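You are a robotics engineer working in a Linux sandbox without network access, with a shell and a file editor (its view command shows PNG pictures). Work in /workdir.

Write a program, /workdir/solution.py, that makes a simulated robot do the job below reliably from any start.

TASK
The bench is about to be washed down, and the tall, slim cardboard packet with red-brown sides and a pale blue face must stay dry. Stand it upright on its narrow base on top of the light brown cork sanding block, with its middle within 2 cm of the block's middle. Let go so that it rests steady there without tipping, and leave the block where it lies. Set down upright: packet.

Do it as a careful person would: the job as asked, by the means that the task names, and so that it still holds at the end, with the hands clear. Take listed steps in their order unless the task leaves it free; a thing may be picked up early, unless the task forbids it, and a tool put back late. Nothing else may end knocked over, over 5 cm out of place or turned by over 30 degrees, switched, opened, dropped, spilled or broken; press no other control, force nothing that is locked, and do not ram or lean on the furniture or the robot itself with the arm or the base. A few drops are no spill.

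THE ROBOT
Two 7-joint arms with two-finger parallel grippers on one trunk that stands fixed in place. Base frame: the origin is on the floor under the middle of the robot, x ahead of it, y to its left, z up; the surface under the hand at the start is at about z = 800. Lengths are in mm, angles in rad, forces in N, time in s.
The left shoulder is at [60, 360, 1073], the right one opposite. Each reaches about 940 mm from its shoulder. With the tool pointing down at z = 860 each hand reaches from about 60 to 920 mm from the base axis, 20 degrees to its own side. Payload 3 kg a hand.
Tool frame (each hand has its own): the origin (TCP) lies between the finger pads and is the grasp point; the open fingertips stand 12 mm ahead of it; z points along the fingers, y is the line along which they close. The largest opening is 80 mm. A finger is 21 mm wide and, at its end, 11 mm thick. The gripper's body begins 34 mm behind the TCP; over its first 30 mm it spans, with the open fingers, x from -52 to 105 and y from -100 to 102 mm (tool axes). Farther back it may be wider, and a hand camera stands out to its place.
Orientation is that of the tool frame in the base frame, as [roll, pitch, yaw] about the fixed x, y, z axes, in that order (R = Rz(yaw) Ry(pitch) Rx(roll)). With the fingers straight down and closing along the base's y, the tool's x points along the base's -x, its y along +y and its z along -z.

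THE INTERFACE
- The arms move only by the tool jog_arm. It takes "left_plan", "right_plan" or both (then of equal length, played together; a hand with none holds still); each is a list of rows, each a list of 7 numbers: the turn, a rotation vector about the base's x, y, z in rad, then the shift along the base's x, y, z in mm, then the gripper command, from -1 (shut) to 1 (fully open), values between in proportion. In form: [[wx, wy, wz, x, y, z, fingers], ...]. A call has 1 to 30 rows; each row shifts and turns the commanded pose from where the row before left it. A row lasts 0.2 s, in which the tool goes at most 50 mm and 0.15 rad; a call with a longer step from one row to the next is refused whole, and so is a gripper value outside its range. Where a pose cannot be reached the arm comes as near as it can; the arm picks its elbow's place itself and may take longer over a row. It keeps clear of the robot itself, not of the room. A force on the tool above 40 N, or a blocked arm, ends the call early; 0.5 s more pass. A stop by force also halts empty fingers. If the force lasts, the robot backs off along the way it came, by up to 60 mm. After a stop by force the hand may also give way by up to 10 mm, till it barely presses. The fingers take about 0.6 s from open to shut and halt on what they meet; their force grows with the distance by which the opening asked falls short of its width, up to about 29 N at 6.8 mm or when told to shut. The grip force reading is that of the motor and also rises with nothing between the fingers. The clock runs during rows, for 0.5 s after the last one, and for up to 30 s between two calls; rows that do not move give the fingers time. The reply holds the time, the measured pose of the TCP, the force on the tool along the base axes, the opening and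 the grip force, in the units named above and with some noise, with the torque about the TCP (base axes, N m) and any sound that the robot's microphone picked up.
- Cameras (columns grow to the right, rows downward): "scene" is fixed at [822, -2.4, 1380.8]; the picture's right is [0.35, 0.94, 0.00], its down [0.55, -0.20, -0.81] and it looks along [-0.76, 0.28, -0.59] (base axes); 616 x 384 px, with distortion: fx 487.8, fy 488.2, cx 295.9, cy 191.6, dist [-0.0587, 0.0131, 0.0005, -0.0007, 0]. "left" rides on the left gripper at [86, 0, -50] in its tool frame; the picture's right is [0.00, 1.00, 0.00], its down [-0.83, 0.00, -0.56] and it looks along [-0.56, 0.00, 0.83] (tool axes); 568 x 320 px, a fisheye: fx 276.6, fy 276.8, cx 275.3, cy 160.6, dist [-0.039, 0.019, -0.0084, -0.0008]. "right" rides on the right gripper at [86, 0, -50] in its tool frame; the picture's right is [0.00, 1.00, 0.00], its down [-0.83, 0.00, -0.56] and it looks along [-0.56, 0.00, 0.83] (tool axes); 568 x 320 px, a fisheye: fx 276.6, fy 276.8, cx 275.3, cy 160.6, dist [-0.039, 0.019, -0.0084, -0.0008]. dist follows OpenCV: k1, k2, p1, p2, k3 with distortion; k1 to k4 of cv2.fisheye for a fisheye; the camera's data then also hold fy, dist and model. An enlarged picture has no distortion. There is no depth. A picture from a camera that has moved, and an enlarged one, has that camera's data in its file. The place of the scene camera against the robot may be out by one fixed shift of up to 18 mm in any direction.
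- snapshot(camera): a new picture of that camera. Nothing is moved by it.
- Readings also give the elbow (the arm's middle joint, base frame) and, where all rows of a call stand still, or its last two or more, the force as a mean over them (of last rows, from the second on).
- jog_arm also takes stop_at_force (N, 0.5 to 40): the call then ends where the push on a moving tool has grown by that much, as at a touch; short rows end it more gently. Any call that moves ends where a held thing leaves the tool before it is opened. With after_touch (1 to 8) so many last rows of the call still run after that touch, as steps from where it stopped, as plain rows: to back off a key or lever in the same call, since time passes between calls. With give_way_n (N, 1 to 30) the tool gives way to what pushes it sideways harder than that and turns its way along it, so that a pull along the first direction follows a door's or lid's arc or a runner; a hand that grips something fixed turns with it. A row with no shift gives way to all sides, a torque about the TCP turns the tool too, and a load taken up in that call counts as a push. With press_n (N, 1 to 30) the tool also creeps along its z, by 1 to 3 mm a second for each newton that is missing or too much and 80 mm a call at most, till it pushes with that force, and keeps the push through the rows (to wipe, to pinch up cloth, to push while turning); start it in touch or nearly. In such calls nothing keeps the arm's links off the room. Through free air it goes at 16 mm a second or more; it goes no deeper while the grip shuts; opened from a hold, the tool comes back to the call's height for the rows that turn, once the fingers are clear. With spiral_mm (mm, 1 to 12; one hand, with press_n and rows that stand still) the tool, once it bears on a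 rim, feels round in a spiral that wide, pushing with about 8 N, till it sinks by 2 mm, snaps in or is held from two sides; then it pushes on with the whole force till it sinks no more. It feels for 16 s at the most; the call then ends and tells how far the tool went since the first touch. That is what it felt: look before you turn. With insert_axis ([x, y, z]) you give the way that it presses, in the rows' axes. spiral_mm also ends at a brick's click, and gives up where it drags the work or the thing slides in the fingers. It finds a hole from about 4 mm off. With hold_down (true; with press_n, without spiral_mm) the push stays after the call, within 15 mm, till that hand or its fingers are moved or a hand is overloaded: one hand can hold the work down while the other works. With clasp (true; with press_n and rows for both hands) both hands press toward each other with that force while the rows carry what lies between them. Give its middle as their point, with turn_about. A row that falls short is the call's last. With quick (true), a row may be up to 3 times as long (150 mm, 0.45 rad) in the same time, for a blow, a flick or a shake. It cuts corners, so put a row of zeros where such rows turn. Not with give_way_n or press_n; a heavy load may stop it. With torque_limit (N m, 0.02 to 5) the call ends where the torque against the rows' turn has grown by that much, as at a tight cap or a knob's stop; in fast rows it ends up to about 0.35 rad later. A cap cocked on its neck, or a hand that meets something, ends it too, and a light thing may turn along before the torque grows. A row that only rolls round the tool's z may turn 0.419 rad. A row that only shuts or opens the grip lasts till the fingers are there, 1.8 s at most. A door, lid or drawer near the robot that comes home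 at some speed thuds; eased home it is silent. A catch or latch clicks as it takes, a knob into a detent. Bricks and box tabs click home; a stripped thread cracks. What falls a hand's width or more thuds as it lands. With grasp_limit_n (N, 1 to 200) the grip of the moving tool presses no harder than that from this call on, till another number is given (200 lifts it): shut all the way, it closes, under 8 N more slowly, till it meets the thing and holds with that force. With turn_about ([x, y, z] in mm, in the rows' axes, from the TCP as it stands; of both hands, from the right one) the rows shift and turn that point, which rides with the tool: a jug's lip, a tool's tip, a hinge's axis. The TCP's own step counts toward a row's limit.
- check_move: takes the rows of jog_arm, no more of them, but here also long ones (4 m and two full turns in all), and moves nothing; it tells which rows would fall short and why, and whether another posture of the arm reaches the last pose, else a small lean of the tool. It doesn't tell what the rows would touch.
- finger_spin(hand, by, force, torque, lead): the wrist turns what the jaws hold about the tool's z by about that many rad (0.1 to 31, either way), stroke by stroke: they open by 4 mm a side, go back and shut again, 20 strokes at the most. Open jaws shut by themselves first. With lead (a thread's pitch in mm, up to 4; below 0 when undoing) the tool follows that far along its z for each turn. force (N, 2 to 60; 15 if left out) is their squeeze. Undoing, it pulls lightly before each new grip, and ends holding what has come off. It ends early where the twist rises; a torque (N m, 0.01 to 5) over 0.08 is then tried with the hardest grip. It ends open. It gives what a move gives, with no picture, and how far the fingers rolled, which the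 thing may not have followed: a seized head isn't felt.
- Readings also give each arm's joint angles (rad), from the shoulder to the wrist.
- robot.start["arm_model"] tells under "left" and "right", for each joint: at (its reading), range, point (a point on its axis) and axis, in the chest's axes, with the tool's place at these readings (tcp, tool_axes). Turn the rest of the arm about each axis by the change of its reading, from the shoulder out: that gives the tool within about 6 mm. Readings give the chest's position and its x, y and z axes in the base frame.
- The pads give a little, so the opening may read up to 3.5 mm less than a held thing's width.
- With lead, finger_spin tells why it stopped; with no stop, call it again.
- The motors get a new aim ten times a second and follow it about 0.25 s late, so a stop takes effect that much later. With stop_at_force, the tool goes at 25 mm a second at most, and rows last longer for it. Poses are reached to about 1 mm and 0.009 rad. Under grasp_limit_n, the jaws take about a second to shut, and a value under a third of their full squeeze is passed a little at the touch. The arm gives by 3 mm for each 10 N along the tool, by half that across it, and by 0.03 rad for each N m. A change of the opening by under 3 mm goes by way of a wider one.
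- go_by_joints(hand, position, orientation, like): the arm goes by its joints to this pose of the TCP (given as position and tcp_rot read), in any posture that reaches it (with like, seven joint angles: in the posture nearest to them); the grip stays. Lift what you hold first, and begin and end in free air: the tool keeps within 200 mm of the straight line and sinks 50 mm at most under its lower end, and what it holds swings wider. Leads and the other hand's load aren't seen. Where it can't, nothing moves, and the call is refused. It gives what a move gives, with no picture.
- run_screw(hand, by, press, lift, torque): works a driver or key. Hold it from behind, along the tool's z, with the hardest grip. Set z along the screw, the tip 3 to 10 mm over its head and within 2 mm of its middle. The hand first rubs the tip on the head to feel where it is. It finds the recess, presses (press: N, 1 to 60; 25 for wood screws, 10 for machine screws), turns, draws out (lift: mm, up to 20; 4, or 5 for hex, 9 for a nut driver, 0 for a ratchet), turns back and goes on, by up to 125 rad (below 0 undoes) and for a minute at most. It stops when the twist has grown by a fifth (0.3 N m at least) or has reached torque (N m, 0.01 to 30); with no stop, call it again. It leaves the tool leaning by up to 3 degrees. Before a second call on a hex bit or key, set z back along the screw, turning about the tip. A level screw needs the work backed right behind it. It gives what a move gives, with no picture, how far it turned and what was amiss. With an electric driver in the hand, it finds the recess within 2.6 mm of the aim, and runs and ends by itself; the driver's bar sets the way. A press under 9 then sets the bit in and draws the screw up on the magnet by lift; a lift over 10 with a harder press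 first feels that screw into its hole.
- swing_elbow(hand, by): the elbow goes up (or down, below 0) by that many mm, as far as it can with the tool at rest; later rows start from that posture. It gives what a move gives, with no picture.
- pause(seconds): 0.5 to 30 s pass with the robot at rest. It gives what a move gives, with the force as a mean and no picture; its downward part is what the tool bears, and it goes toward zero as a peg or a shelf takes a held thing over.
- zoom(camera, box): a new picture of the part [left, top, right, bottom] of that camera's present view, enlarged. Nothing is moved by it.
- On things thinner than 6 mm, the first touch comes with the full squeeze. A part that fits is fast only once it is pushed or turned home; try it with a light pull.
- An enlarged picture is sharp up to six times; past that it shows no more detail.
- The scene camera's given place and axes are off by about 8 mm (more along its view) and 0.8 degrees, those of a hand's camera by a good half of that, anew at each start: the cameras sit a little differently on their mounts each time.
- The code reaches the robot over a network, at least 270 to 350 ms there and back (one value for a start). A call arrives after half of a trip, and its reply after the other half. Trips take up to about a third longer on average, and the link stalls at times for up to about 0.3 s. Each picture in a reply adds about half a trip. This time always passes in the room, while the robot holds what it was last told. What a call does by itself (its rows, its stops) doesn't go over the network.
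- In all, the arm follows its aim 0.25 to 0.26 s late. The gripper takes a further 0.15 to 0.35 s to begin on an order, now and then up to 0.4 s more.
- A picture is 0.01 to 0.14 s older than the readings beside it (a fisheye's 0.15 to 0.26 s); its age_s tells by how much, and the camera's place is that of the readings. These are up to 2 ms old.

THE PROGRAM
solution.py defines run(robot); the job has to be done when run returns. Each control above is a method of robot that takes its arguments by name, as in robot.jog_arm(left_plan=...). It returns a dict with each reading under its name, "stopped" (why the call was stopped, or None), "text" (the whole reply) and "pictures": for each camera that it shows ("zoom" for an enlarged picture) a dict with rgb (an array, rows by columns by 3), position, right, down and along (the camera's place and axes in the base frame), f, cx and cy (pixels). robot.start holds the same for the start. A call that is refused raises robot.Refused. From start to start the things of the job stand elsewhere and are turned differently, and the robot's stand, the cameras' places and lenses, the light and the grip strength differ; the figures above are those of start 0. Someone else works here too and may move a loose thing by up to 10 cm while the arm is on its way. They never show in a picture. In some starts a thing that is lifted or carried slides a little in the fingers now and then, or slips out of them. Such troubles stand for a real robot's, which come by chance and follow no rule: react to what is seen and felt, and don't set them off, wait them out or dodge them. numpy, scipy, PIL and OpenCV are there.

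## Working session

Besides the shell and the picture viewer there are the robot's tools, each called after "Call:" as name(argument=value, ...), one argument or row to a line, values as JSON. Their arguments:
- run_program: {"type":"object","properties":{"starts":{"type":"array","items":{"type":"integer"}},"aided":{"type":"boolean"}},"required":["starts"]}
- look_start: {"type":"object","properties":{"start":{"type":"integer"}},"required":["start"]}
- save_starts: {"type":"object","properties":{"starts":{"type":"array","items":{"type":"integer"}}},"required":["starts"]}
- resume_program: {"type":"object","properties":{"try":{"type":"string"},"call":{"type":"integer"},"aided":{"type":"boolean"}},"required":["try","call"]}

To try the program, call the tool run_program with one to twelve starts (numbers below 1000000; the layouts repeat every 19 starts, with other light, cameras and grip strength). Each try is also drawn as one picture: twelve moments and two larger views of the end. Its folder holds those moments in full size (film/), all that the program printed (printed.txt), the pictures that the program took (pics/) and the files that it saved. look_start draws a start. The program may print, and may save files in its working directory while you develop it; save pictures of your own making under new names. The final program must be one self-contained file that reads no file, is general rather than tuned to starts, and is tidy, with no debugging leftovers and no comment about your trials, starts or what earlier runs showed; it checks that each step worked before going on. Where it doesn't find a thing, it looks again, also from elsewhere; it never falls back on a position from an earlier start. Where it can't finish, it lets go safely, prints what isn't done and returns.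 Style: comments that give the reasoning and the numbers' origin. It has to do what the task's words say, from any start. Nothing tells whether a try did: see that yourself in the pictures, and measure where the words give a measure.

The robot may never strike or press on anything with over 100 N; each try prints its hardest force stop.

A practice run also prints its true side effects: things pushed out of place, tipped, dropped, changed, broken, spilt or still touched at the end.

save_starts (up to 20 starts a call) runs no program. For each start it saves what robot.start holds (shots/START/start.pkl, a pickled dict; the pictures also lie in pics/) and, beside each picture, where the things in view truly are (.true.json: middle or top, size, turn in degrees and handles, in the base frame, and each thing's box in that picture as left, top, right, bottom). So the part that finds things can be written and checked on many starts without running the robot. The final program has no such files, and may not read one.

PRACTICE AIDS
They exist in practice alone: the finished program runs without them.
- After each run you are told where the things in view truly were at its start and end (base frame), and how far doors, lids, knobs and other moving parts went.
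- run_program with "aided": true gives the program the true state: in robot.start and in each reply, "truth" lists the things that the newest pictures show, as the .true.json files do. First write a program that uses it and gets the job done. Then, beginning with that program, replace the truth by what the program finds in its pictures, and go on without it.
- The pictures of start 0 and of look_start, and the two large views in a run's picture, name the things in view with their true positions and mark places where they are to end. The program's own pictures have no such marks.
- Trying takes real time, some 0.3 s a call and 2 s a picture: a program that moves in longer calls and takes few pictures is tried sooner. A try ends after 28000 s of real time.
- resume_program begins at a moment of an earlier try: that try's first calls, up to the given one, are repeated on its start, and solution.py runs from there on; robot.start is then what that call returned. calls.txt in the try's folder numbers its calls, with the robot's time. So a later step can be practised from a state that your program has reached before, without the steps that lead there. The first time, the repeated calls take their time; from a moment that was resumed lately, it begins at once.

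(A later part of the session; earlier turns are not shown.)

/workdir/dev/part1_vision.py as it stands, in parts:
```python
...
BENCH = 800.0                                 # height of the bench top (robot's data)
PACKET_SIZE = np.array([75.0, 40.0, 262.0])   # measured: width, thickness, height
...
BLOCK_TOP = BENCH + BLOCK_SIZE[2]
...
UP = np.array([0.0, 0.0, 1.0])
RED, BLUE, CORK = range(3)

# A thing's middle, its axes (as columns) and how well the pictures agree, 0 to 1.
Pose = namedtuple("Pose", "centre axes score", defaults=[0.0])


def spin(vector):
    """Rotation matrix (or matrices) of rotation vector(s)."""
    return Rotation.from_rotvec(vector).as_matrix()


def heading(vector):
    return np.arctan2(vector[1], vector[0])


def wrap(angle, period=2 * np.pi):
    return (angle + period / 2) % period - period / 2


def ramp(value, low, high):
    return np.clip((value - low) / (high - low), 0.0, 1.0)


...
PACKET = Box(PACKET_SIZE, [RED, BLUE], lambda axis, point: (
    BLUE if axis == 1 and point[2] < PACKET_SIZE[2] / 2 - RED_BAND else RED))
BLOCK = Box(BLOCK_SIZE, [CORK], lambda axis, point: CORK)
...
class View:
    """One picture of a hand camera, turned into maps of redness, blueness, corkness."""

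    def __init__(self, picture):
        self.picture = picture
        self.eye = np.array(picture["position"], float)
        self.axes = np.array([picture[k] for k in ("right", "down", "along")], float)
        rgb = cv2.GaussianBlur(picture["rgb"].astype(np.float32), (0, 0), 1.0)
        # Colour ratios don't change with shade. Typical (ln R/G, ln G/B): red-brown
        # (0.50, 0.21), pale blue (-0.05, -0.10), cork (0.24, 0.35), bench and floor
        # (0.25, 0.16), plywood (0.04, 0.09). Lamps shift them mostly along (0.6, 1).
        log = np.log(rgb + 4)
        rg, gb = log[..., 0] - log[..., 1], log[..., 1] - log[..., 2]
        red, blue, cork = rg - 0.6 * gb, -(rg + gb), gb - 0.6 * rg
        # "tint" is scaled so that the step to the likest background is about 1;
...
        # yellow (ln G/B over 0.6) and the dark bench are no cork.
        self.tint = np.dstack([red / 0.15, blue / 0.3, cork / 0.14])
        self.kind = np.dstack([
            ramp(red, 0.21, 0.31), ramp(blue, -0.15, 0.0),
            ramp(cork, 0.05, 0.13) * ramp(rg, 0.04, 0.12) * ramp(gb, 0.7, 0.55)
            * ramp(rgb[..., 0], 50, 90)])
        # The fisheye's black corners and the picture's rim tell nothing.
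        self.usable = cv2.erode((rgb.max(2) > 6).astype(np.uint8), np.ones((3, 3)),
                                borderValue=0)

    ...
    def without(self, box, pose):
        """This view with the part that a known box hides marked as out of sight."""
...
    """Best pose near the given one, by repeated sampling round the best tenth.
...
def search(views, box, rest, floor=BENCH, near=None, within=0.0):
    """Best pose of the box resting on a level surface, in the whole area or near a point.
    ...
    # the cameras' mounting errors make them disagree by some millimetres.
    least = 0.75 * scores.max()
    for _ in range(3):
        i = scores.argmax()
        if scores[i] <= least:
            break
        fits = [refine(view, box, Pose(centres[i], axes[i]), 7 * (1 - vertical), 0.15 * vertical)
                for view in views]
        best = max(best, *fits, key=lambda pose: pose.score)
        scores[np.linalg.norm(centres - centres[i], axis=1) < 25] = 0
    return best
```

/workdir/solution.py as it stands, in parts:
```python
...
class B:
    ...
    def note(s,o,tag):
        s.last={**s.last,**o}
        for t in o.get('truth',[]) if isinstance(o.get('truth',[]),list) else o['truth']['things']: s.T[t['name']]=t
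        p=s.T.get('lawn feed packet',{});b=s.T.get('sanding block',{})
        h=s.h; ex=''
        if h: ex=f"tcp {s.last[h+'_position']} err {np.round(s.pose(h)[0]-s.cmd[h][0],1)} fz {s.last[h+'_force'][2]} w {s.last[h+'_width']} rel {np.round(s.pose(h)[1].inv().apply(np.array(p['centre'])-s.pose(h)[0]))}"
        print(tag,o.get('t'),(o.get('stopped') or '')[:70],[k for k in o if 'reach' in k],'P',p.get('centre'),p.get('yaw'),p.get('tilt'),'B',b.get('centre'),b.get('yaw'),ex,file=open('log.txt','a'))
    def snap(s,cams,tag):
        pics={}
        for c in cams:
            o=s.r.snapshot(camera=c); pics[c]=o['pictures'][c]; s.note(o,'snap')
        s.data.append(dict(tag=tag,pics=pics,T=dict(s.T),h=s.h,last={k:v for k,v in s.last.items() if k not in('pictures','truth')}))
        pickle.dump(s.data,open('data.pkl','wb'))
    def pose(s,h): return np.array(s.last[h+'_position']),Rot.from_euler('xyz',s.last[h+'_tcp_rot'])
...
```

```bash
cd /workdir/dev; cat > part0_head.py <<'E'
"""Stand the tall packet upright on the middle of the cork block.

Both things are found by fitting boxes of their size to the hand cameras' pictures. The
packet is gripped at its top, so that it hangs straight, carried low, lined up with the
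block in one and the same picture and lowered till the block bears it. Every step is
checked; after a setback (a slip, a moved thing, a fall) the robot looks again and goes
on from what it sees. Lengths are in mm, angles in rad, forces in N.
"""
E
python3 - <<'E'
s=open('part1_vision.py').read()
s=s.replace('''    def __init__(self, picture):
        self.picture = picture
        self.eye = np.array(picture["position"], float)''','''    def __init__(self, picture, shift=0.0):
        self.picture = picture
        self.eye = np.array(picture["position"], float) + shift''')
s=s.replace('''def ramp(''','''def base_of(packet):
    return packet.centre - packet.axes[:, 2] * PACKET.half[2]


def tilt_of(packet):
    return np.arccos(min(packet.axes[2, 2], 1.0))


def best_of(poses):
    return max(poses, key=lambda pose: pose.score)


def ramp(''')
s=s.replace("best = max(best, *fits, key=lambda pose: pose.score)","best = best_of([best, *fits])")
s=s.replace('''RED, BLUE, CORK = range(3)
''','''RED, BLUE, CORK = range(3)
# A box's own axes are x along its width or length, y across it, z toward its top.
STANDING = np.eye(3)
ON_FACE = np.array([[0.0, 0, 1], [1, 0, 0], [0, 1, 0]])
ON_SIDE = np.array([[0.0, 0, 1], [0, -1, 0], [1, 0, 0]])
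''')
open('part1_vision.py','w').write(s)
E
cat > part2_job.py <<'E'


# -------------------------------------------------------------------- moving

SIDE = {"left": 1, "right": -1}
SHOULDER = {"left": np.array([60.0, 360.0]), "right": np.array([60.0, -360.0])}
# From the arm's link lengths, a hand pointing down gets 745 mm from its shoulder at the
# height of the standing packet's top plus room to let go; 715 keeps the elbow bent.
# Nearer than 240 mm the elbow is folded shut.
REACH = (240.0, 715.0)
ROW_TIME = 0.2
POINTING_DOWN = np.diag([-1.0, 1.0, -1.0])
OPEN, SHUT = 1.0, -1.0


class Setback(Exception):
    """A step did not work out; the job goes on from a fresh look."""


def tool_axes(yaw, lean=0.0):
    """Fingers down; at yaw 0 they close along y and the camera looks away from the robot."""
    return spin(yaw * UP) @ spin([0.0, lean, 0.0]) @ POINTING_DOWN


def beyond_reach(hand, *points):
    """By how much the worst of these points misses the hand's range; below 0 is inside."""
    radii = [np.linalg.norm(point[:2] - SHOULDER[hand]) for point in points]
    return max(REACH[0] - min(radii), max(radii) - REACH[1])


class Hand:
    """One arm with its gripper and camera."""

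    def __init__(self, robot, name, readings):
        self.robot, self.name, self.readings = robot, name, readings
        self.fingers = OPEN
        self.camera_shift = np.zeros(3)     # correction of the camera's place, tool axes

    def read(self, what):
        return np.array(self.readings[f"{self.name}_{what}"], float)

    @property
    def position(self):
        return self.read("position")

    @property
    def axes(self):
        return Rotation.from_euler("xyz", self.read("tcp_rot")).as_matrix()

    @property
    def yaw(self):
        return heading(self.axes[:, 1]) - np.pi / 2

    def bearing(self, point):
        return heading(point[:2] - SHOULDER[self.name])

    def wrist_yaw(self, yaw, point):
        """yaw or its opposite, whichever is the smaller turn and suits the wrist at point.

        The last joint's nearer stop is 2.08 rad from the arm's own direction.
        """
        now = wrap(self.yaw - self.bearing(self.position))
        offset = now + wrap(yaw - self.bearing(point) - now, np.pi)
        return self.bearing(point) + (offset if abs(offset) < 1.85 else wrap(offset, np.pi))

    def jog(self, rows, **options):
        """Play rows of (turn, shift); True if nothing stopped them."""
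        plan = [[*map(float, row), self.fingers] for row in rows]
        reply = self.robot.jog_arm(**{f"{self.name}_plan": plan}, **options)
        self.readings.update(reply)
        return not reply["stopped"]

    def move(self, position, axes=None, speed=200.0, turn_rate=0.6, guard=None):
        """Go straight to a pose, easing in and out; True if the hand got there.

        With guard, a change of the force by that much ends the move.
        """
        axes = self.axes if axes is None else axes
        step = np.r_[Rotation.from_matrix(axes @ self.axes.T).as_rotvec(), position - self.position]
        if guard:
            speed = min(speed, 25.0)        # the robot's own limit for guarded moves
        seconds = max(np.linalg.norm(step[3:]) / speed, np.linalg.norm(step[:3]) / turn_rate)
        count = max(1, int(np.ceil(seconds / ROW_TIME)))
        legs = -(-count // 27)              # 30 rows a call: 27, 2 for easing, 1 to settle
        shares = np.convolve(np.ones(-(-count // legs)), [0.3, 0.4, 0.3, 0.0])
        rows = np.outer(shares / shares.sum(), step / legs)
        for _ in range(legs):
            if not self.jog(rows, **({"stop_at_force": guard} if guard else {})):
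                return False
        return np.linalg.norm(position - self.position) < 15

    def go(self, position, axes=None, **options):
        """A move through free air, which has to arrive."""
        if not self.move(position, axes, **options):
            raise Setback(f"the {self.name} hand did not get to {np.round(position)}")

    def rise(self, height, **options):
        """Straight up to that height, if the hand is lower."""
        if self.position[2] < height - 3:
            self.move(np.r_[self.position[:2], height], **options)

    def set_fingers(self, command, **options):
        self.fingers = command
        self.jog(np.zeros((2, 6)), **options)

    def load(self):
        """The weight that the hand bears, as a mean at rest."""
        self.readings.update(self.robot.pause(seconds=0.6))
        return -self.read("force")[2]

    def look(self):
        picture = self.robot.snapshot(camera=self.name)["pictures"][self.name]
        return View(picture, self.axes @ self.camera_shift)


# ------------------------------------------------------------------- the job

FOUND = 0.72             # agreement from which a fit counts; 1 is a perfect match
TRAVEL_HEIGHT = 1170.0   # fingertips 65 mm above the packet even when it is on the block
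# Places to look from (x, |y|, z, lean): the camera looks 34 degrees ahead of the fingers,
# so the hand leans back to take in the bench's near edge too.
LOOKOUTS = [(340, 260, 1280, 0.26), (500, 190, 1260, 0.45), (340, 480, 1280, 0.26)]
PARKED = (340, 560, 1280, 0.26)
GRIP_DEPTH = 27.0        # TCP below the packet's top; the palm is 34 mm behind the TCP
MOST_SLIDE = 18.0        # of the 39 mm that the fingers overlap; after more, grip anew
CLEARANCE = 16.0         # carried base over the block's top: room for a few small slides
CARRY_HEIGHT = BLOCK_TOP + CLEARANCE
# Landing at 200 mm/s would tip a 40 x 262 mm box, so it is carried at well under half that.
CARRY_SPEED = 80.0
TOUCH = 3.0              # above the force noise (0.5 N), under the packet's weight (5 N)
CENTRED = 10.0           # accepted offset on the block: half of what the task allows


class Job:
    def __init__(self, robot):
        readings = dict(robot.start)
        self.hands = {name: Hand(robot, name, readings) for name in SIDE}
        self.hand = None        # the hand at work
        self.block = None       # where the block was last seen
        self.in_hand = None     # the held packet's pose in tool axes, as last seen

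    # Looking for things

    def post(self, hand, lookout):
        x, y, z, lean = lookout
        if hand.position[2] < TRAVEL_HEIGHT:
            hand.rise(TRAVEL_HEIGHT, speed=120.0)
        self.turn_toward(hand, np.array([x, SIDE[hand.name] * y, z]), 0.0, lean)

    def turn_toward(self, hand, position, yaw, lean=0.0, **options):
        """Go to a pose, turning the way round that keeps the wrist off its stops."""
        start = hand.bearing(hand.position) + wrap(hand.yaw - hand.bearing(hand.position))
        end = hand.bearing(position) + wrap(yaw - hand.bearing(position))
        if abs(end - start) > 2.8:
            hand.go((hand.position + position) / 2, tool_axes((start + end) / 2), **options)
        hand.go(position, tool_axes(end, lean), **options)

    def survey(self):
        """Find the packet and the block with both hands' cameras, from further places if need be."""
        for lookout in LOOKOUTS:
            # The hand at work goes first: it may be on the other's side.
            for hand in sorted(self.hands.values(), key=lambda hand: hand is not self.hand):
                self.post(hand, lookout)
            views = [hand.look() for hand in self.hands.values()]
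            packet = self.find_packet(views)
            if packet.score < FOUND:
                missing = "packet"
            elif not self.find_block([view.without(PACKET, packet) for view in views]):
                missing = "block"
            else:
                return packet
        raise Setback(f"the {missing} is not to be seen")

    def find_packet(self, views):
        packet = search(views, PACKET, STANDING)
        if self.block is not None:
            packet = best_of([packet, search(views, PACKET, STANDING, BLOCK_TOP, self.block.centre, 60)])
        if packet.score < 0.85:
            for rest in (ON_FACE, ON_SIDE):
                lying = search(views, PACKET, rest)
                if lying.score > 0.45:      # it may be propped up on something
                    packet = best_of([packet, lying] + [
                        refine(view, PACKET, lying, [8, 8, 8], [0.1, 0.1, 0.1]) for view in views])
        return packet

    def find_block(self, views, within=None):
        """Update the block's pose; True if it was found."""
        if self.block is not None:
            # Where it was, a part of it is enough: the packet may be hiding the rest.
            block = best_of(refine(view, BLOCK, self.block, [7, 7, 0], [0, 0, 0.05], doubt=0.05)
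                            for view in views)
            if block.score >= FOUND and np.linalg.norm(block.centre - self.block.centre) < 25:
                self.block = block
                return True
        block = search(views, BLOCK, STANDING, BENCH, self.block.centre if within else None, within)
        if block.score >= FOUND:
            self.block = block
        return block.score >= FOUND

    def employ(self, name):
        """Put one hand to work and the other out of its way."""
        self.hand = self.hands[name]
        self.idle = next(hand for hand in self.hands.values() if hand is not self.hand)
        self.post(self.idle, PARKED)

    # Picking up

    def pick(self, packet):
        hand = self.hand
        floor = BLOCK_TOP if base_of(packet)[2] > BENCH + 15 else BENCH
        top = floor + PACKET_SIZE[2]
        # Hover till a picture taken on the spot shows the packet right below.
        for _ in range(5):
            yaw = hand.wrist_yaw(heading(packet.axes[:, 0]), packet.centre)
            self.turn_toward(hand, np.r_[packet.centre[:2], top + 58], yaw)
            packet = search([hand.look()], PACKET, STANDING, floor, hand.position, 120)
            if packet.score < FOUND:
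                raise Setback("the packet is not where it was")
            if (np.linalg.norm((packet.centre - hand.position)[:2]) < 4
                    and abs(wrap(heading(packet.axes[:, 0]) - hand.yaw, np.pi)) < 0.06):
                break
        else:
            raise Setback("the packet does not keep still")
        if not hand.move(np.r_[packet.centre[:2], top - GRIP_DEPTH], tool_axes(yaw), guard=2 * TOUCH):
            raise Setback("the hand met something on its way down")

        depth = top - hand.position[2]
        self.in_hand = Pose(np.array([0, 0, PACKET.half[2] - depth]), POINTING_DOWN)
        try:
            self.see_in_hand(hand.look())
            hand.set_fingers(SHUT, grasp_limit_n=200)
            if abs(hand.read("width") - PACKET_SIZE[1]) > 4:
                raise Setback("the fingers did not close on the packet's faces")
            self.see_in_hand(hand.look())
        except Setback:
            self.let_go()
            raise
        # The packet is now midway between the fingers and still on its floor. Where the
        # picture puts it otherwise, that is the error of the camera's place.
        centre, axes, _ = self.in_hand
        error = (centre + axes[:, 2] * (PACKET.half[2] - depth)) * [0, 1, 1]
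        hand.camera_shift = hand.camera_shift - error
        self.in_hand = Pose(centre - error, axes)
        hand.move(hand.position + (CARRY_HEIGHT - floor) * UP, speed=60.0)

    def see_in_hand(self, view, swings=(0.0,)):
        """Fit the packet between the fingers, where it may have slid down or swung."""
        tcp, tool = self.hand.position, self.hand.axes
        centre, axes, _ = self.in_hand
        pivot = -centre @ axes
        fits = []
        for swing, slide in itertools.product(swings, (0.0, 14.0, 28.0)):
            turned = tool @ spin([0.0, swing, 0.0])
            guess = Pose(tcp + turned @ centre - slide * UP, turned @ axes)
            spread = np.where(np.abs(axes[1]) > 0.7, 0.04, 0.015)
            fits.append(refine(view, PACKET, guess, [5, 5, 6], spread, pivot, doubt=0.05))
        packet = best_of(fits)
        if packet.score < 0.85 and len(swings) == 1:
            return self.see_in_hand(view, (0.0, -0.12, 0.12, -0.25, 0.25))
        if packet.score < FOUND:
            raise Setback("the packet is not to be seen between the fingers")
        self.in_hand = Pose((packet.centre - tcp) @ tool, tool.T @ packet.axes)

    # Carrying and setting down

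    @property
    def held(self):
        """The held packet's pose in the base frame."""
        tool = self.hand.axes
        return Pose(self.hand.position + tool @ self.in_hand.centre, tool @ self.in_hand.axes)

    def check_grip(self):
        if self.hand.read("width") < PACKET_SIZE[1] - 10:
            self.in_hand = None
            raise Setback("the packet slipped out of the fingers")

    def observe(self):
        """See how the packet hangs and where the block is; False if the block is not found.

        Both come from one picture, so that the camera's errors cancel between them.
        """
        self.check_grip()
        view = self.hand.look()
        self.see_in_hand(view)
        # Whoever moves the block moves it 100 mm at most.
        return (self.find_block([view.without(PACKET, self.held)], 130)
                or self.find_block([self.idle.look().without(PACKET, self.held)], 130))

    def bring(self, base, yaw=None, **options):
        """Move the held packet's base to a point, upright, the hand turning to yaw."""
        hand, packet = self.hand, self.held
        # Under 2 degrees a tilt is mostly the camera's error, and harmless on letting go.
        if tilt_of(packet) > 0.035:
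            level = Rotation.align_vectors([UP], [packet.axes[:, 2]])[0].as_matrix()
        else:
            level = np.eye(3)
        turn = 0.0 if yaw is None else (
            wrap(yaw - hand.bearing(base)) + hand.bearing(base)
            - wrap(hand.yaw - hand.bearing(hand.position)) - hand.bearing(hand.position))
        offset = hand.position - base_of(packet)
        start, axes = base_of(packet), hand.axes
        legs = 2 if abs(turn) > 2.8 else 1
        for leg in range(1, legs + 1):
            change = spin(turn * leg / legs * UP) @ level
            arrived = hand.move(start + (base - start) * leg / legs + change @ offset, change @ axes,
                                **{"speed": CARRY_SPEED, "turn_rate": 0.35, **options})
            self.check_grip()
            if not arrived:
                return False
        return True

    def gap_to_block(self, point):
        """Distance of a point from the block's outline seen from above; below 0 is inside."""
        return np.max(np.abs((point - self.block.centre) @ self.block.axes)[:2] - BLOCK.half[:2])

    def gate(self):
        """A point beside the block, and the direction from the block to it.

        A packet that slipped while half over the block's edge would tip. So the edge is
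        crossed squarely and with the packet's thin way, which keeps that stretch short
        and has a finger on the side to which it would fall.
        """
        base, block = base_of(self.held), self.block
        options = []
        for axis, sign in itertools.product((0, 1), (-1, 1)):
            normal = sign * block.axes[:, axis]
            point = np.r_[(block.centre + normal * (BLOCK.half[axis] + 50))[:2], CARRY_HEIGHT]
            behind = max(0.0, 30 + BLOCK.half[axis] - normal @ (base - block.centre))
            # Nearer the robot than either thing has stood, the bench may end.
            inward = max(0.0, min(base[0], block.centre[0]) - point[0])
            cost = (np.linalg.norm(point - base) + 4 * behind + 2 * inward + 30 * (axis == 0)
                    + 5 * max(0.0, beyond_reach(self.hand.name, point)))
            options.append((cost, point, normal))
        return min(options, key=lambda option: option[0])[1:]

    def deliver(self):
        """Carry the packet over the block and stand it there, looking before each move."""
        hand = self.hand
        for _ in range(12):
            if not self.observe():
                raise Setback("the block is not where it was")
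            base, block = base_of(self.held), self.block
            middle = np.r_[block.centre[:2], CARRY_HEIGHT]
            above = self.gap_to_block(base) < -15
            slide = self.in_hand.centre[2] - (PACKET.half[2] - GRIP_DEPTH)
            if slide > MOST_SLIDE and not above:
                raise Setback("the packet has slid too far down in the fingers")
            if base[2] < CARRY_HEIGHT - 5:
                self.bring(np.r_[base[:2], CARRY_HEIGHT])
            elif beyond_reach(hand.name, middle) > 25:
                return self.hand_over()
            elif above:
                # Lined up with the block, the whole base has support.
                yaw = hand.wrist_yaw(heading(block.axes[:, 0]), middle)
                if np.linalg.norm((middle - base)[:2]) > 5 or abs(wrap(yaw - hand.yaw)) > 0.1:
                    self.bring(middle, yaw, guard=TOUCH)
                elif self.lower_onto(BLOCK_TOP, middle):
                    return self.let_go()
            else:
                gate, normal = self.gate()
                yaw = hand.wrist_yaw(heading(normal) + np.pi / 2, middle)
                at_gate = np.linalg.norm(gate - base) < 20 and abs(wrap(yaw - hand.yaw)) < 0.2
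                if at_gate or self.gap_to_block(base) < 20:
                    self.bring(middle, yaw if at_gate else None, guard=TOUCH)
                else:
                    self.bring(gate, yaw)
        raise Setback("the packet could not be lined up with the block")

    def hand_over(self):
        """Stand the packet on the bench, on the way to the block, where both hands reach."""
        start = base_of(self.held)
        stops = [np.r_[(start + share * (self.block.centre - start))[:2], CARRY_HEIGHT]
                 for share in np.linspace(0, 1, 21)]
        stop = min(stops, key=lambda point: max(beyond_reach(name, point) for name in SIDE)
                   + 1000 * (self.gap_to_block(point) < 80))
        self.bring(stop, self.hand.wrist_yaw(self.hand.yaw, stop))
        self.put_aside()

    def lower_onto(self, floor, point):
        """Lower the packet at point; True once something at that height bears it."""
        hand = self.hand
        weight = hand.load()
        for _ in range(3):
            touched = not self.bring(np.r_[point[:2], floor - 8], speed=12.0, guard=TOUCH)
            if not touched:
                break
            # The arm gives 0.3 mm a newton, so 1.5 mm more hands the weight over.
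            hand.move(hand.position - 1.5 * UP)
            if hand.load() < max(0.4 * weight, 1.0):
                self.check_grip()
                self.see_in_hand(hand.look())
                if abs(base_of(self.held)[2] - floor) < 10:
                    return True
                break
        self.bring(np.r_[base_of(self.held)[:2], CARRY_HEIGHT])
        return False

    def put_aside(self):
        """Stand the held packet on the bench, clear of the block, and let go."""
        for _ in range(4):
            self.observe()
            base = base_of(self.held)
            # The base's corners are 43 mm from its middle.
            if self.gap_to_block(base) < 45 or tilt_of(self.held) > 0.05:
                self.bring(np.r_[base[:2], CARRY_HEIGHT])
                if self.gap_to_block(base) < 45:
                    self.bring(self.gate()[0], guard=TOUCH)
            elif self.lower_onto(BENCH, base):
                return self.let_go()
        raise Setback("no place was found to stand the packet")

    def let_go(self):
        self.hand.set_fingers(OPEN)
        self.in_hand = None
        self.hand.rise(self.hand.position[2] + 85, speed=60.0)

    def offset_on_block(self):
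        """From just above the released packet: how far its middle is from the block's."""
        view = self.hand.look()
        packet = search([view], PACKET, STANDING, BLOCK_TOP, self.hand.position, 30)
        if packet.score < FOUND or not self.find_block([view.without(PACKET, packet)], 30):
            raise Setback("the packet is not seen standing on the block")
        return np.linalg.norm((packet.centre - self.block.centre)[:2])

    # Standing a fallen packet up

    def stand_up(self, packet):
        raise Setback("the packet has fallen over")

    # The whole

    def attempt(self):
        """One go at the job from a fresh look; True when it is done."""
        packet = self.survey()
        if tilt_of(packet) > 0.5:
            self.stand_up(packet)
            return False
        # Best is a hand that reaches both things; else the packet's hand passes it on.
        self.employ(min(SIDE, key=lambda name: (
            max(0.0, beyond_reach(name, packet.centre)),
            beyond_reach(name, packet.centre, self.block.centre))))
        self.pick(packet)
        self.deliver()
        if self.gap_to_block(self.hand.position) > 0:
            return False                    # handed over
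        offset = self.offset_on_block()
        if offset > CENTRED:
            raise Setback(f"the packet stands {offset:.0f} mm off the block's middle")
        # With the hands out of the way, it has to be standing there still.
        packet = self.survey()
        if tilt_of(packet) > 0.1 or np.linalg.norm((packet.centre - self.block.centre)[:2]) > 25:
            raise Setback("the packet did not stay on the block")
        print(f"Done: the packet stands on the block, {offset:.0f} mm from its middle.")
        return True

    def recover(self):
        """Get the working hand empty and clear without dropping anything."""
        hand = self.hand
        if hand is None:
            return
        if self.in_hand is not None:
            try:
                self.put_aside()
            except Setback as why:
                print(f"Setback: {why}.")
        if self.in_hand is not None:
            # Lower by touch alone, so that it is never let go in the air.
            hand.move(hand.position - 90 * UP, guard=TOUCH)
            self.let_go()
        # Rise before opening: a packet that just slipped out may be rocking below.
        hand.rise(TRAVEL_HEIGHT, speed=80.0)
        hand.set_fingers(OPEN)


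def run(robot):
    job, trouble = Job(robot), "too many steps were needed"
    for _ in range(10):
        try:
            if job.attempt():
                return
        except (Setback, robot.Refused) as why:
            trouble = why
            print(f"Setback: {why}.")
            job.recover()
    print(f"Not done: the packet is not known to stand on the block ({trouble}).")
E
cat > part3_dev.py <<'E'


# ---- development logging (not in the final program)
import pickle, time, traceback
class _Spy:
    def __init__(s, r):
        s._r = r; s.start = r.start; s.Refused = r.Refused; s.T = {}; s.shots = []; s.last = dict(r.start); s.see(r.start)
    def see(s, o):
        t = o.get('truth') or []
        for x in (t if isinstance(t, list) else t['things']): s.T[x['name']] = x
    def __getattr__(s, name):
        def call(**kw):
            o = getattr(s._r, name)(**kw); s.see(o); s.last.update({k: v for k, v in o.items() if k not in ('pictures', 'truth')})
            who = [f.name for f in traceback.extract_stack()[:-1] if f.name not in ('<module>', 'run', '_run', 'attempt', 'jog', '<listcomp>')][-4:]
            p = s.T.get('lawn feed packet', {}); b = s.T.get('sanding block', {})
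            tr = f"P {p.get('centre')} {p.get('yaw')} {p.get('tilt')} B {b.get('centre')} {b.get('yaw')}".replace('.0', '') if p else ''
            if name == 'snapshot':
                s.shots.append(dict(who=who, pic=o['pictures'][kw['camera']], cam=kw['camera'], T=dict(s.T), last=dict(s.last)))
                _log(f"  snap{len(s.shots)-1} {kw['camera']} {'/'.join(who)}")
            else:
                h = 'left' if 'left_plan' in kw else 'right' if 'right_plan' in kw else (_J[0].hand.name if _J and _J[0].hand else 'left')
                _log(f"{o.get('t')} {'/'.join(who)} {h[0]} {o.get(h+'_position')} F{o.get(h+'_force')} w{o.get(h+'_width')} {(o.get('stopped') or '')[11:70]} {[str(o[k])[:90] for k in o if 'reach' in k] or ''} {tr}")
            return o
        return call
_J = []
def _log(t):
    with open('log.txt', 'a') as f: print(t, file=f)
def _wrap(name, fmt):
    f = getattr(Job, name)
    def g(self, *a, **k):
        t = time.process_time(); r = f(self, *a, **k); _log(f'    {name}: {fmt(self, r)} ({time.process_time()-t:.1f}s)'); return r
    g.__name__ = name; setattr(Job, name, g)
def _p(p): return f"{p.centre.round()} yaw {np.degrees(heading(p.axes[:,0])):.0f} tilt {np.degrees(tilt_of(p)):.1f} s={p.score:.2f}"
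_wrap('find_packet', lambda s, r: _p(r))
_wrap('find_block', lambda s, r: f"{r} {_p(s.block) if s.block else None}")
_wrap('see_in_hand', lambda s, r: f"rel {s.in_hand.centre.round(1)} base {base_of(s.held).round()} tilt {np.degrees(tilt_of(s.held)):.1f} shift {s.hand.camera_shift.round(1)}")
_init = Job.__init__
def _i(self, r): _init(self, r); _J[:] = [self]
Job.__init__ = _i
_run = run
_print = print
def print(*a, **k):
    _print(*a, **k)
    if 'file' not in k: _log('>>> ' + ' '.join(map(str, a)))
def run(robot):
    spy = _Spy(robot)
    try:
        if 'prepare' in globals(): prepare(spy)
        _run(spy)
    finally:
        pickle.dump(spy.shots, open('shots.pkl', 'wb'))
E
cat > build.sh <<'E'
#!/bin/bash
cd /workdir/dev; cat part0_head.py <(echo) part1_vision.py part2_job.py "$@" > ../solution.py; python3 -m py_compile ../solution.py
E
chmod +x build.sh; ./build.sh part3_dev.py; python3 -c "
from part1_vision import *
print(np.linalg.det(ON_FACE),np.linalg.det(ON_SIDE))"
```

```text
1.0 1.0
```

Call:
run_program(
  starts=[4,16,13,18],
  aided=true,
)

```text
start 4: the program ran to its end; ended at 381 s after 126 calls; force stops 0; side effects: none; picture: runs/005_start4/film.png
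truly, at the start (base frame, mm): lawn feed packet middle [517.0, 143.0, 931.0], turned 71.0 degrees; sanding block middle [396.0, -67.0, 815.0], turned 156.0 degrees; eraser middle [623.0, 425.0, 806.0], turned -155.0 degrees; pencil middle [698.0, 475.0, 804.0], turned 172.0 degrees; sponge middle [503.0, 540.0, 816.0]; paint brush middle [673.0, 540.0, 808.0], turned 4.0 degrees; measuring tape middle [799.0, 189.0, 817.0], slid to 44.0 (shut 0.0, open 50.0); tape measure middle [842.0, 226.0, 817.0], turned -111.0 degrees; measuring tape middle [781.0, 142.0, 817.0], slid to 50.0 (shut 0.0, open 50.0); measuring tape hook middle [720.0, -9.0, 817.0], slid to 50.0 (shut 0.0, open 50.0); beeswax block middle [613.0, 625.0, 811.0], turned -168.0 degrees; measuring tape middle [763.0, 96.0, 817.0], slid to 50.0 (shut 0.0, open 50.0)
truly, at the end (base frame, mm): lawn feed packet middle [393.0, -67.0, 961.0], turned -25.0 degrees; sanding block middle [396.0, -67.0, 815.0], turned 156.0 degrees
truly, parts that move: measuring tape slides from 0 (shut) to 50 (open) mm: 44 at the start, 44 to 50 on the way, 50 at the end; measuring tape hook slides from 0 (shut) to 50 (open) mm: 50 at the start, 50 to 50 on the way, 50 at the end; tape release button slides from 0 (shut) to 3 (open) mm: -0 at the start, -0 to -0 on the way, -0 at the end; spray bottle trigger turns from 0 (shut) to 20 (open) degrees: -0 at the start, -0 to -0 on the way, -0 at the end
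Setback: the packet slipped out of the fingers.
Setback: the packet has fallen over.
Setback: the packet has fallen over.
Setback: the packet has fallen over.
Setback: the packet has fallen over.
Setback: the packet slipped out of the fingers.
Setback: the packet slipped out of the fingers.
Setback: the packet slipped out of the fingers.
Done: the packet stands on the block, 2 mm from its middle.

start 16: the program ran to its end; ended at 608 s after 150 calls; force stops 0; side effects: none; picture: runs/005_start16/film.png
truly, at the start (base frame, mm): lawn feed packet middle [542.0, 221.0, 931.0], turned -130.0 degrees; sanding block middle [693.0, -290.0, 815.0], turned -98.0 degrees
truly, at the end (base frame, mm): lawn feed packet middle [693.0, -290.0, 961.0], turned 83.0 degrees; sanding block middle [693.0, -290.0, 815.0], turned -98.0 degrees; spray bottle trigger middle [673.0, 652.0, 1025.0], turned to -0.0 degrees (shut 0.0, open 20.0)
truly, parts that move: measuring tape hook slides from 0 (shut) to 50 (open) mm: 50 at the start, 50 to 50 on the way, 50 at the end; measuring tape slides from 0 (shut) to 50 (open) mm: 50 at the start, 50 to 50 on the way, 50 at the end; spray bottle trigger turns from 0 (shut) to 20 (open) degrees: -0 at the start, -0 to -0 on the way, -0 at the end
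Setback: the packet slipped out of the fingers.
Setback: the packet is not seen standing on the block.
Setback: the packet is not where it was.
Setback: the packet is not where it was.
Setback: the packet is not where it was.
Setback: the packet is not where it was.
Setback: the packet is not where it was.
Setback: the packet is not where it was.
Setback: the packet is not where it was.
Not done: the packet is not known to stand on the block (the packet is not where it was).

start 13: the program ran to its end; ended at 73 s after 34 calls; force stops 0; side effects: none; picture: runs/005_start13/film.png
truly, at the start (base frame, mm): lawn feed packet middle [329.0, -100.0, 931.0], turned -56.0 degrees; sanding block middle [320.0, -4.0, 815.0], turned -10.0 degrees; measuring tape middle [731.0, 93.0, 817.0], slid to 50.0 (shut 0.0, open 50.0); measuring tape middle [749.0, 139.0, 817.0], slid to 44.0 (shut 0.0, open 50.0); measuring tape middle [713.0, 46.0, 817.0], slid to 50.0 (shut 0.0, open 50.0); measuring tape middle [695.0, -1.0, 817.0], slid to 50.0 (shut 0.0, open 50.0); tape measure middle [792.0, 177.0, 817.0], turned -111.0 degrees; eraser middle [639.0, 375.0, 806.0], turned -155.0 degrees; measuring tape hook middle [670.0, -59.0, 817.0], slid to 50.0 (shut 0.0, open 50.0); pencil middle [714.0, 425.0, 804.0], turned 172.0 degrees
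truly, at the end (base frame, mm): lawn feed packet middle [319.0, -5.0, 961.0], turned -9.0 degrees; sanding block middle [320.0, -4.0, 815.0], turned -10.0 degrees
truly, parts that move: measuring tape slides from 0 (shut) to 50 (open) mm: 50 at the start, 44 to 50 on the way, 50 at the end; measuring tape hook slides from 0 (shut) to 50 (open) mm: 50 at the start, 50 to 50 on the way, 50 at the end
Done: the packet stands on the block, 0 mm from its middle.

start 18: the program ran to its end; ended at 88 s after 37 calls; force stops 0; side effects: none; picture: runs/005_start18/film.png
truly, at the start (base frame, mm): lawn feed packet middle [365.0, 294.0, 931.0], turned 17.0 degrees; sanding block middle [433.0, -182.0, 815.0], turned 53.0 degrees; measuring tape hook middle [770.0, 41.0, 817.0], slid to 50.0 (shut 0.0, open 50.0); eraser middle [670.0, 475.0, 806.0], turned -155.0 degrees; sponge middle [550.0, 590.0, 816.0]; measuring tape middle [795.0, 99.0, 817.0], slid to 50.0 (shut 0.0, open 50.0); pencil middle [745.0, 525.0, 804.0], turned 172.0 degrees; twisted wire middle [950.0, -145.0, 840.0]
truly, at the end (base frame, mm): lawn feed packet middle [433.0, -182.0, 961.0], turned -126.0 degrees; sanding block middle [433.0, -182.0, 815.0], turned 53.0 degrees
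truly, parts that move: measuring tape hook slides from 0 (shut) to 50 (open) mm: 50 at the start, 50 to 50 on the way, 50 at the end; measuring tape slides from 0 (shut) to 50 (open) mm: 50 at the start, 50 to 50 on the way, 50 at the end
Done: the packet stands on the block, 0 mm from its middle.
```

```bash
cd /workdir; ls; ls dev runs; wc -l dev/*.py; cat dev/part0_head.py dev/part1_vision.py
```

```text
__pycache__
collect1.py
dev
mont.py
pics
runs
shots
show.py
solution.py
start0
stats.py
tab.py
dev:
build.sh
part0_head.py
part1_vision.py
part2_job.py
part3_dev.py
t1.py
t2.out
t2.py

runs:
002_start0
002_start1
002_start2
003_start3
003_start4
003_start5
003_start6
003_start7
003_start8
004_start0
004_start1
004_start10
004_start11
004_start12
004_start13
004_start14
004_start15
004_start16
004_start17
004_start2
004_start9
005_start13
005_start16
005_start18
005_start4
    8 dev/part0_head.py
  249 dev/part1_vision.py
  485 dev/part2_job.py
   51 dev/part3_dev.py
   16 dev/t1.py
   22 dev/t2.py
  831 total
"""Stand the tall packet upright on the middle of the cork block.

Both things are found by fitting boxes of their size to the hand cameras' pictures. The
packet is gripped at its top, so that it hangs straight, carried low, lined up with the
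block in one and the same picture and lowered till the block bears it. Every step is
checked; after a setback (a slip, a moved thing, a fall) the robot looks again and goes
on from what it sees. Lengths are in mm, angles in rad, forces in N.
"""
import copy
import itertools
from collections import namedtuple

import cv2
import numpy as np
from scipy.spatial.transform import Rotation

# ---------------------------------------------------------------- the things

BENCH = 800.0                                 # height of the bench top (robot's data)
PACKET_SIZE = np.array([75.0, 40.0, 262.0])   # measured: width, thickness, height
BLOCK_SIZE = np.array([110.0, 62.0, 30.0])    # measured: length, width, height
RED_BAND = 60.0          # the top of each blue face is red for about this length
BLOCK_TOP = BENCH + BLOCK_SIZE[2]
# Searched area, x then y: all of the bench that a hand can reach from above.
AREA = ((160.0, 830.0), (-650.0, 650.0))

UP = np.array([0.0, 0.0, 1.0])
RED, BLUE, CORK = range(3)
# A box's own axes are x along its width or length, y across it, z toward its top.
STANDING = np.eye(3)
ON_FACE = np.array([[0.0, 0, 1], [1, 0, 0], [0, 1, 0]])
ON_SIDE = np.array([[0.0, 0, 1], [0, -1, 0], [1, 0, 0]])

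# A thing's middle, its axes (as columns) and how well the pictures agree, 0 to 1.
Pose = namedtuple("Pose", "centre axes score", defaults=[0.0])


def spin(vector):
    """Rotation matrix (or matrices) of rotation vector(s)."""
    return Rotation.from_rotvec(vector).as_matrix()


def heading(vector):
    return np.arctan2(vector[1], vector[0])


def wrap(angle, period=2 * np.pi):
    return (angle + period / 2) % period - period / 2


def base_of(packet):
    return packet.centre - packet.axes[:, 2] * PACKET.half[2]


def tilt_of(packet):
    return np.arccos(min(packet.axes[2, 2], 1.0))


def best_of(poses):
    return max(poses, key=lambda pose: pose.score)


def ramp(value, low, high):
    return np.clip((value - low) / (high - low), 0.0, 1.0)


class Box:
    """A cuboid as sample points on its edges and on its coloured faces."""

    def __init__(self, size, colours, colour_at):
        self.half, self.colours = size / 2, colours
        self.corners = np.array(list(itertools.product((-1, 1), repeat=3))) * self.half
        edges, faces = [], []
        for axis in range(3):
            a, b = (axis + 1) % 3, (axis + 2) % 3
            # A long edge gets more points toward the top, which is nearest the cameras.
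            count, power = (18, 1.5) if size[axis] > 150 else (10, 1.0)
            for sa, sb, i in itertools.product((0, 1), (0, 1), range(count)):
                outward = np.zeros(3)
                outward[[a, b]] = 2 * sa - 1, 2 * sb - 1
                point = outward * self.half
                point[axis] = (0.5 - ((i + 0.5) / count) ** power) * size[axis]
                edges.append((point, outward, a + 3 * sa, b + 3 * sb))
            steps = [np.linspace(-0.85, 0.85, 7) if size[k] > 150 else (-0.5, 0, 0.5)
                     for k in (a, b)]
            for side, p, q in itertools.product((0, 1), *steps):
                point = np.zeros(3)
                point[[axis, a, b]] = 2 * side - 1, p, q
                point *= self.half
                faces.append((point, axis + 3 * side, colour_at(axis, point)))
        # Faces are numbered -x, -y, -z, +x, +y, +z.
        self.edge_points, self.outward, self.face_a, self.face_b = map(np.array, zip(*edges))
        self.face_points, self.face, self.face_colour = map(np.array, zip(*faces))


PACKET = Box(PACKET_SIZE, [RED, BLUE], lambda axis, point: (
    BLUE if axis == 1 and point[2] < PACKET_SIZE[2] / 2 - RED_BAND else RED))
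BLOCK = Box(BLOCK_SIZE, [CORK], lambda axis, point: CORK)


# -------------------------------------------------------------------- seeing

class View:
    """One picture of a hand camera, turned into maps of redness, blueness, corkness."""

    def __init__(self, picture, shift=0.0):
        self.picture = picture
        self.eye = np.array(picture["position"], float) + shift
        self.axes = np.array([picture[k] for k in ("right", "down", "along")], float)
        rgb = cv2.GaussianBlur(picture["rgb"].astype(np.float32), (0, 0), 1.0)
        # Colour ratios don't change with shade. Typical (ln R/G, ln G/B): red-brown
        # (0.50, 0.21), pale blue (-0.05, -0.10), cork (0.24, 0.35), bench and floor
        # (0.25, 0.16), plywood (0.04, 0.09). Lamps shift them mostly along (0.6, 1).
        log = np.log(rgb + 4)
        rg, gb = log[..., 0] - log[..., 1], log[..., 1] - log[..., 2]
        red, blue, cork = rg - 0.6 * gb, -(rg + gb), gb - 0.6 * rg
        # "tint" is scaled so that the step to the likest background is about 1;
        # "kind" says how surely a pixel has that colour. Green (ln R/G near 0),
        # yellow (ln G/B over 0.6) and the dark bench are no cork.
        self.tint = np.dstack([red / 0.15, blue / 0.3, cork / 0.14])
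        self.kind = np.dstack([
            ramp(red, 0.21, 0.31), ramp(blue, -0.15, 0.0),
            ramp(cork, 0.05, 0.13) * ramp(rg, 0.04, 0.12) * ramp(gb, 0.7, 0.55)
            * ramp(rgb[..., 0], 50, 90)])
        # The fisheye's black corners and the picture's rim tell nothing.
        self.usable = cv2.erode((rgb.max(2) > 6).astype(np.uint8), np.ones((3, 3)),
                                borderValue=0)

    def project(self, points):
        """Pixel of each base-frame point (OpenCV's fisheye model)."""
        p, k = self.picture, self.picture["dist"]
        x, y, z = self.axes @ (points - self.eye).T
        radius = np.hypot(x, y) + 1e-9
        angle = np.minimum(np.arctan2(radius, z), 1.5)   # the lens model folds back later
        a2 = angle * angle
        scale = angle * (1 + a2 * (k[0] + a2 * (k[1] + a2 * (k[2] + a2 * k[3])))) / radius
        return np.column_stack([p["f"] * x * scale + p["cx"], p["fy"] * y * scale + p["cy"]])

    def sample(self, points, *layers):
        """Whether each point is in sight, and each layer's interpolated value there."""
        pixels = self.project(points)
        rows, columns = self.usable.shape
        pixels = np.clip(pixels, 0, [columns - 1.001, rows - 1.001])
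        x, y = pixels.astype(int).T
        fx, fy = (pixels % 1).T[..., None]
        values = [(m[y, x] * (1 - fx) + m[y, x + 1] * fx) * (1 - fy)
                  + (m[y + 1, x] * (1 - fx) + m[y + 1, x + 1] * fx) * fy for m in layers]
        return (self.usable[y, x] & self.usable[y + 1, x + 1]) > 0, *values

    def without(self, box, pose):
        """This view with the part that a known box hides marked as out of sight."""
        points = np.vstack([box.corners, box.edge_points]) @ pose.axes.T + pose.centre
        hidden = np.zeros_like(self.usable)
        cv2.fillConvexPoly(hidden, cv2.convexHull(self.project(points).astype(np.int32)), 1)
        other = copy.copy(self)
        other.usable = self.usable & (1 - cv2.dilate(hidden, np.ones((5, 5))))
        return other

    def agreement(self, box, centres, axes, margin, pixels=1.0, doubt=0.0):
        """How well the picture shows the box at each of many poses, 0 to 1.

        Two parts: just inside the outline the box's colour is stronger than just
        outside it (margin mm each way, so many pixels at least), and the faces turned to
        the camera have their colours. With doubt (0 to 1), a point out of sight weighs
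        that much and counts as a poor match; without it, it is left out.
        """
        def mean(pose_of, value, seen, weight=1.0):
            weight = weight * np.where(seen, 1.0, doubt)
            total = np.bincount(pose_of, weight * np.where(seen, value, 0.3), len(centres))
            return total / (np.bincount(pose_of, weight, len(centres)) + 1e-9)

        eye = np.einsum("nij,ni->nj", axes, self.eye - centres)
        facing = (np.hstack([-eye, eye]) - np.tile(box.half, 2)) \
            / np.linalg.norm(eye, axis=1, keepdims=True)

        # An edge is on the outline where just one of its two faces is turned to the camera.
        n, m = np.nonzero((facing[:, box.face_a] > 0) != (facing[:, box.face_b] > 0))
        points = np.einsum("nij,nj->ni", axes[n], box.edge_points[m]) + centres[n]
        pixel = np.linalg.norm(points - self.eye, axis=1, keepdims=True) / self.picture["f"]
        step = np.einsum("nij,nj->ni", axes[n], box.outward[m]) * np.maximum(margin, pixels * pixel)
        seen_in, inner, kind = self.sample(points - step, self.tint, self.kind)
        seen_out, outer = self.sample(points + step, self.tint)
        contrast = np.tanh(1.5 * np.maximum(inner - outer, 0)) * (0.3 + 0.7 * kind)
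        outline = mean(n, contrast[:, box.colours].max(1), seen_in & seen_out)

        n, m = np.nonzero(facing[:, box.face] > 0)
        points = np.einsum("nij,nj->ni", axes[n], box.face_points[m]) + centres[n]
        seen, kind = self.sample(points, self.kind)
        faces = mean(n, kind[np.arange(len(m)), box.face_colour[m]], seen, facing[n, box.face[m]])
        return 0.6 * outline + 0.4 * faces


def refine(view, box, pose, shift, turn, pivot=np.zeros(3), doubt=0.5):
    """Best pose near the given one, by repeated sampling round the best tenth.

    shift (mm) and turn (rad) give the spread along and about the box's own axes; a zero
    holds that freedom fixed. Turns are about the pivot, a point in the box's axes.
    """
    random = np.random.default_rng(0)
    spread = np.r_[shift, turn].astype(float)
    mean, cover = np.zeros(6), np.eye(6)

    def poses(steps):
        axes = pose.axes @ spin(steps[:, 3:] * spread[3:])
        centres = pose.centre + (pivot + steps[:, :3] * spread[:3]) @ pose.axes.T - axes @ pivot
        return centres, axes

    # The margin narrows with the spread, from a wide catch to a sharp fit.
    for margin in np.geomspace(min(8.0, max(shift)), 0.7, 12):
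        steps = random.multivariate_normal(mean, cover, 160)
        # A slight pull to the given pose settles what the picture leaves open.
        merit = view.agreement(box, *poses(steps), margin) - 0.001 * (steps ** 2).sum(1)
        best = steps[np.argsort(merit)[-16:]]
        cover = 0.35 * cover + 0.65 * (best - mean).T @ (best - mean) / len(best)
        mean = best.mean(0)
    centres, axes = poses(mean[None])
    return Pose(centres[0], axes[0], view.agreement(box, centres, axes, 3.0, 2.0, doubt)[0])


def search(views, box, rest, floor=BENCH, near=None, within=0.0):
    """Best pose of the box resting on a level surface, in the whole area or near a point.

    rest holds the box's axes for one heading; all headings are tried.
    """
    limits = AREA if near is None else [(c - within, c + within + 1) for c in near[:2]]
    vertical = np.abs(rest[2]).round()
    height = vertical @ box.half
    grid = np.array(list(itertools.product(*(np.arange(*span, 10.0) for span in limits),
                                           [floor + height])))
    # Only places whose top has the right colour in some picture are tried.
    top_colour = box.face_colour[box.face == vertical.argmax()][0]
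    likely = np.zeros(len(grid), bool)
    for view in views:
        seen, kind = view.sample(grid + height * UP, view.kind)
        likely |= seen & (kind[:, top_colour] > 0.5)
    best = Pose(grid[0], rest, 0.0)
    if not likely.any():
        return best
    # Standing, the box looks the same after half a turn; lying, its red end matters.
    headings = np.arange(0, np.pi, np.pi / 10) if vertical[2] else np.arange(0, 6.28, np.pi / 18)
    centres = np.repeat(grid[likely], len(headings), axis=0)
    axes = np.tile(spin(headings[:, None] * UP) @ rest, (likely.sum(), 1, 1))
    scores = np.mean([np.concatenate([
        view.agreement(box, centres[i:i + 4000], axes[i:i + 4000], 8.0, doubt=0.5)
        for i in range(0, len(centres), 4000)]) for view in views], axis=0)
    # The three best distinct places get a close fit, in each picture by itself, since
    # the cameras' mounting errors make them disagree by some millimetres.
    least = 0.75 * scores.max()
    for _ in range(3):
        i = scores.argmax()
        if scores[i] <= least:
            break
        fits = [refine(view, box, Pose(centres[i], axes[i]), 7 * (1 - vertical), 0.15 * vertical)
                for view in views]
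        best = best_of([best, *fits])
        scores[np.linalg.norm(centres - centres[i], axis=1) < 25] = 0
    return best
```

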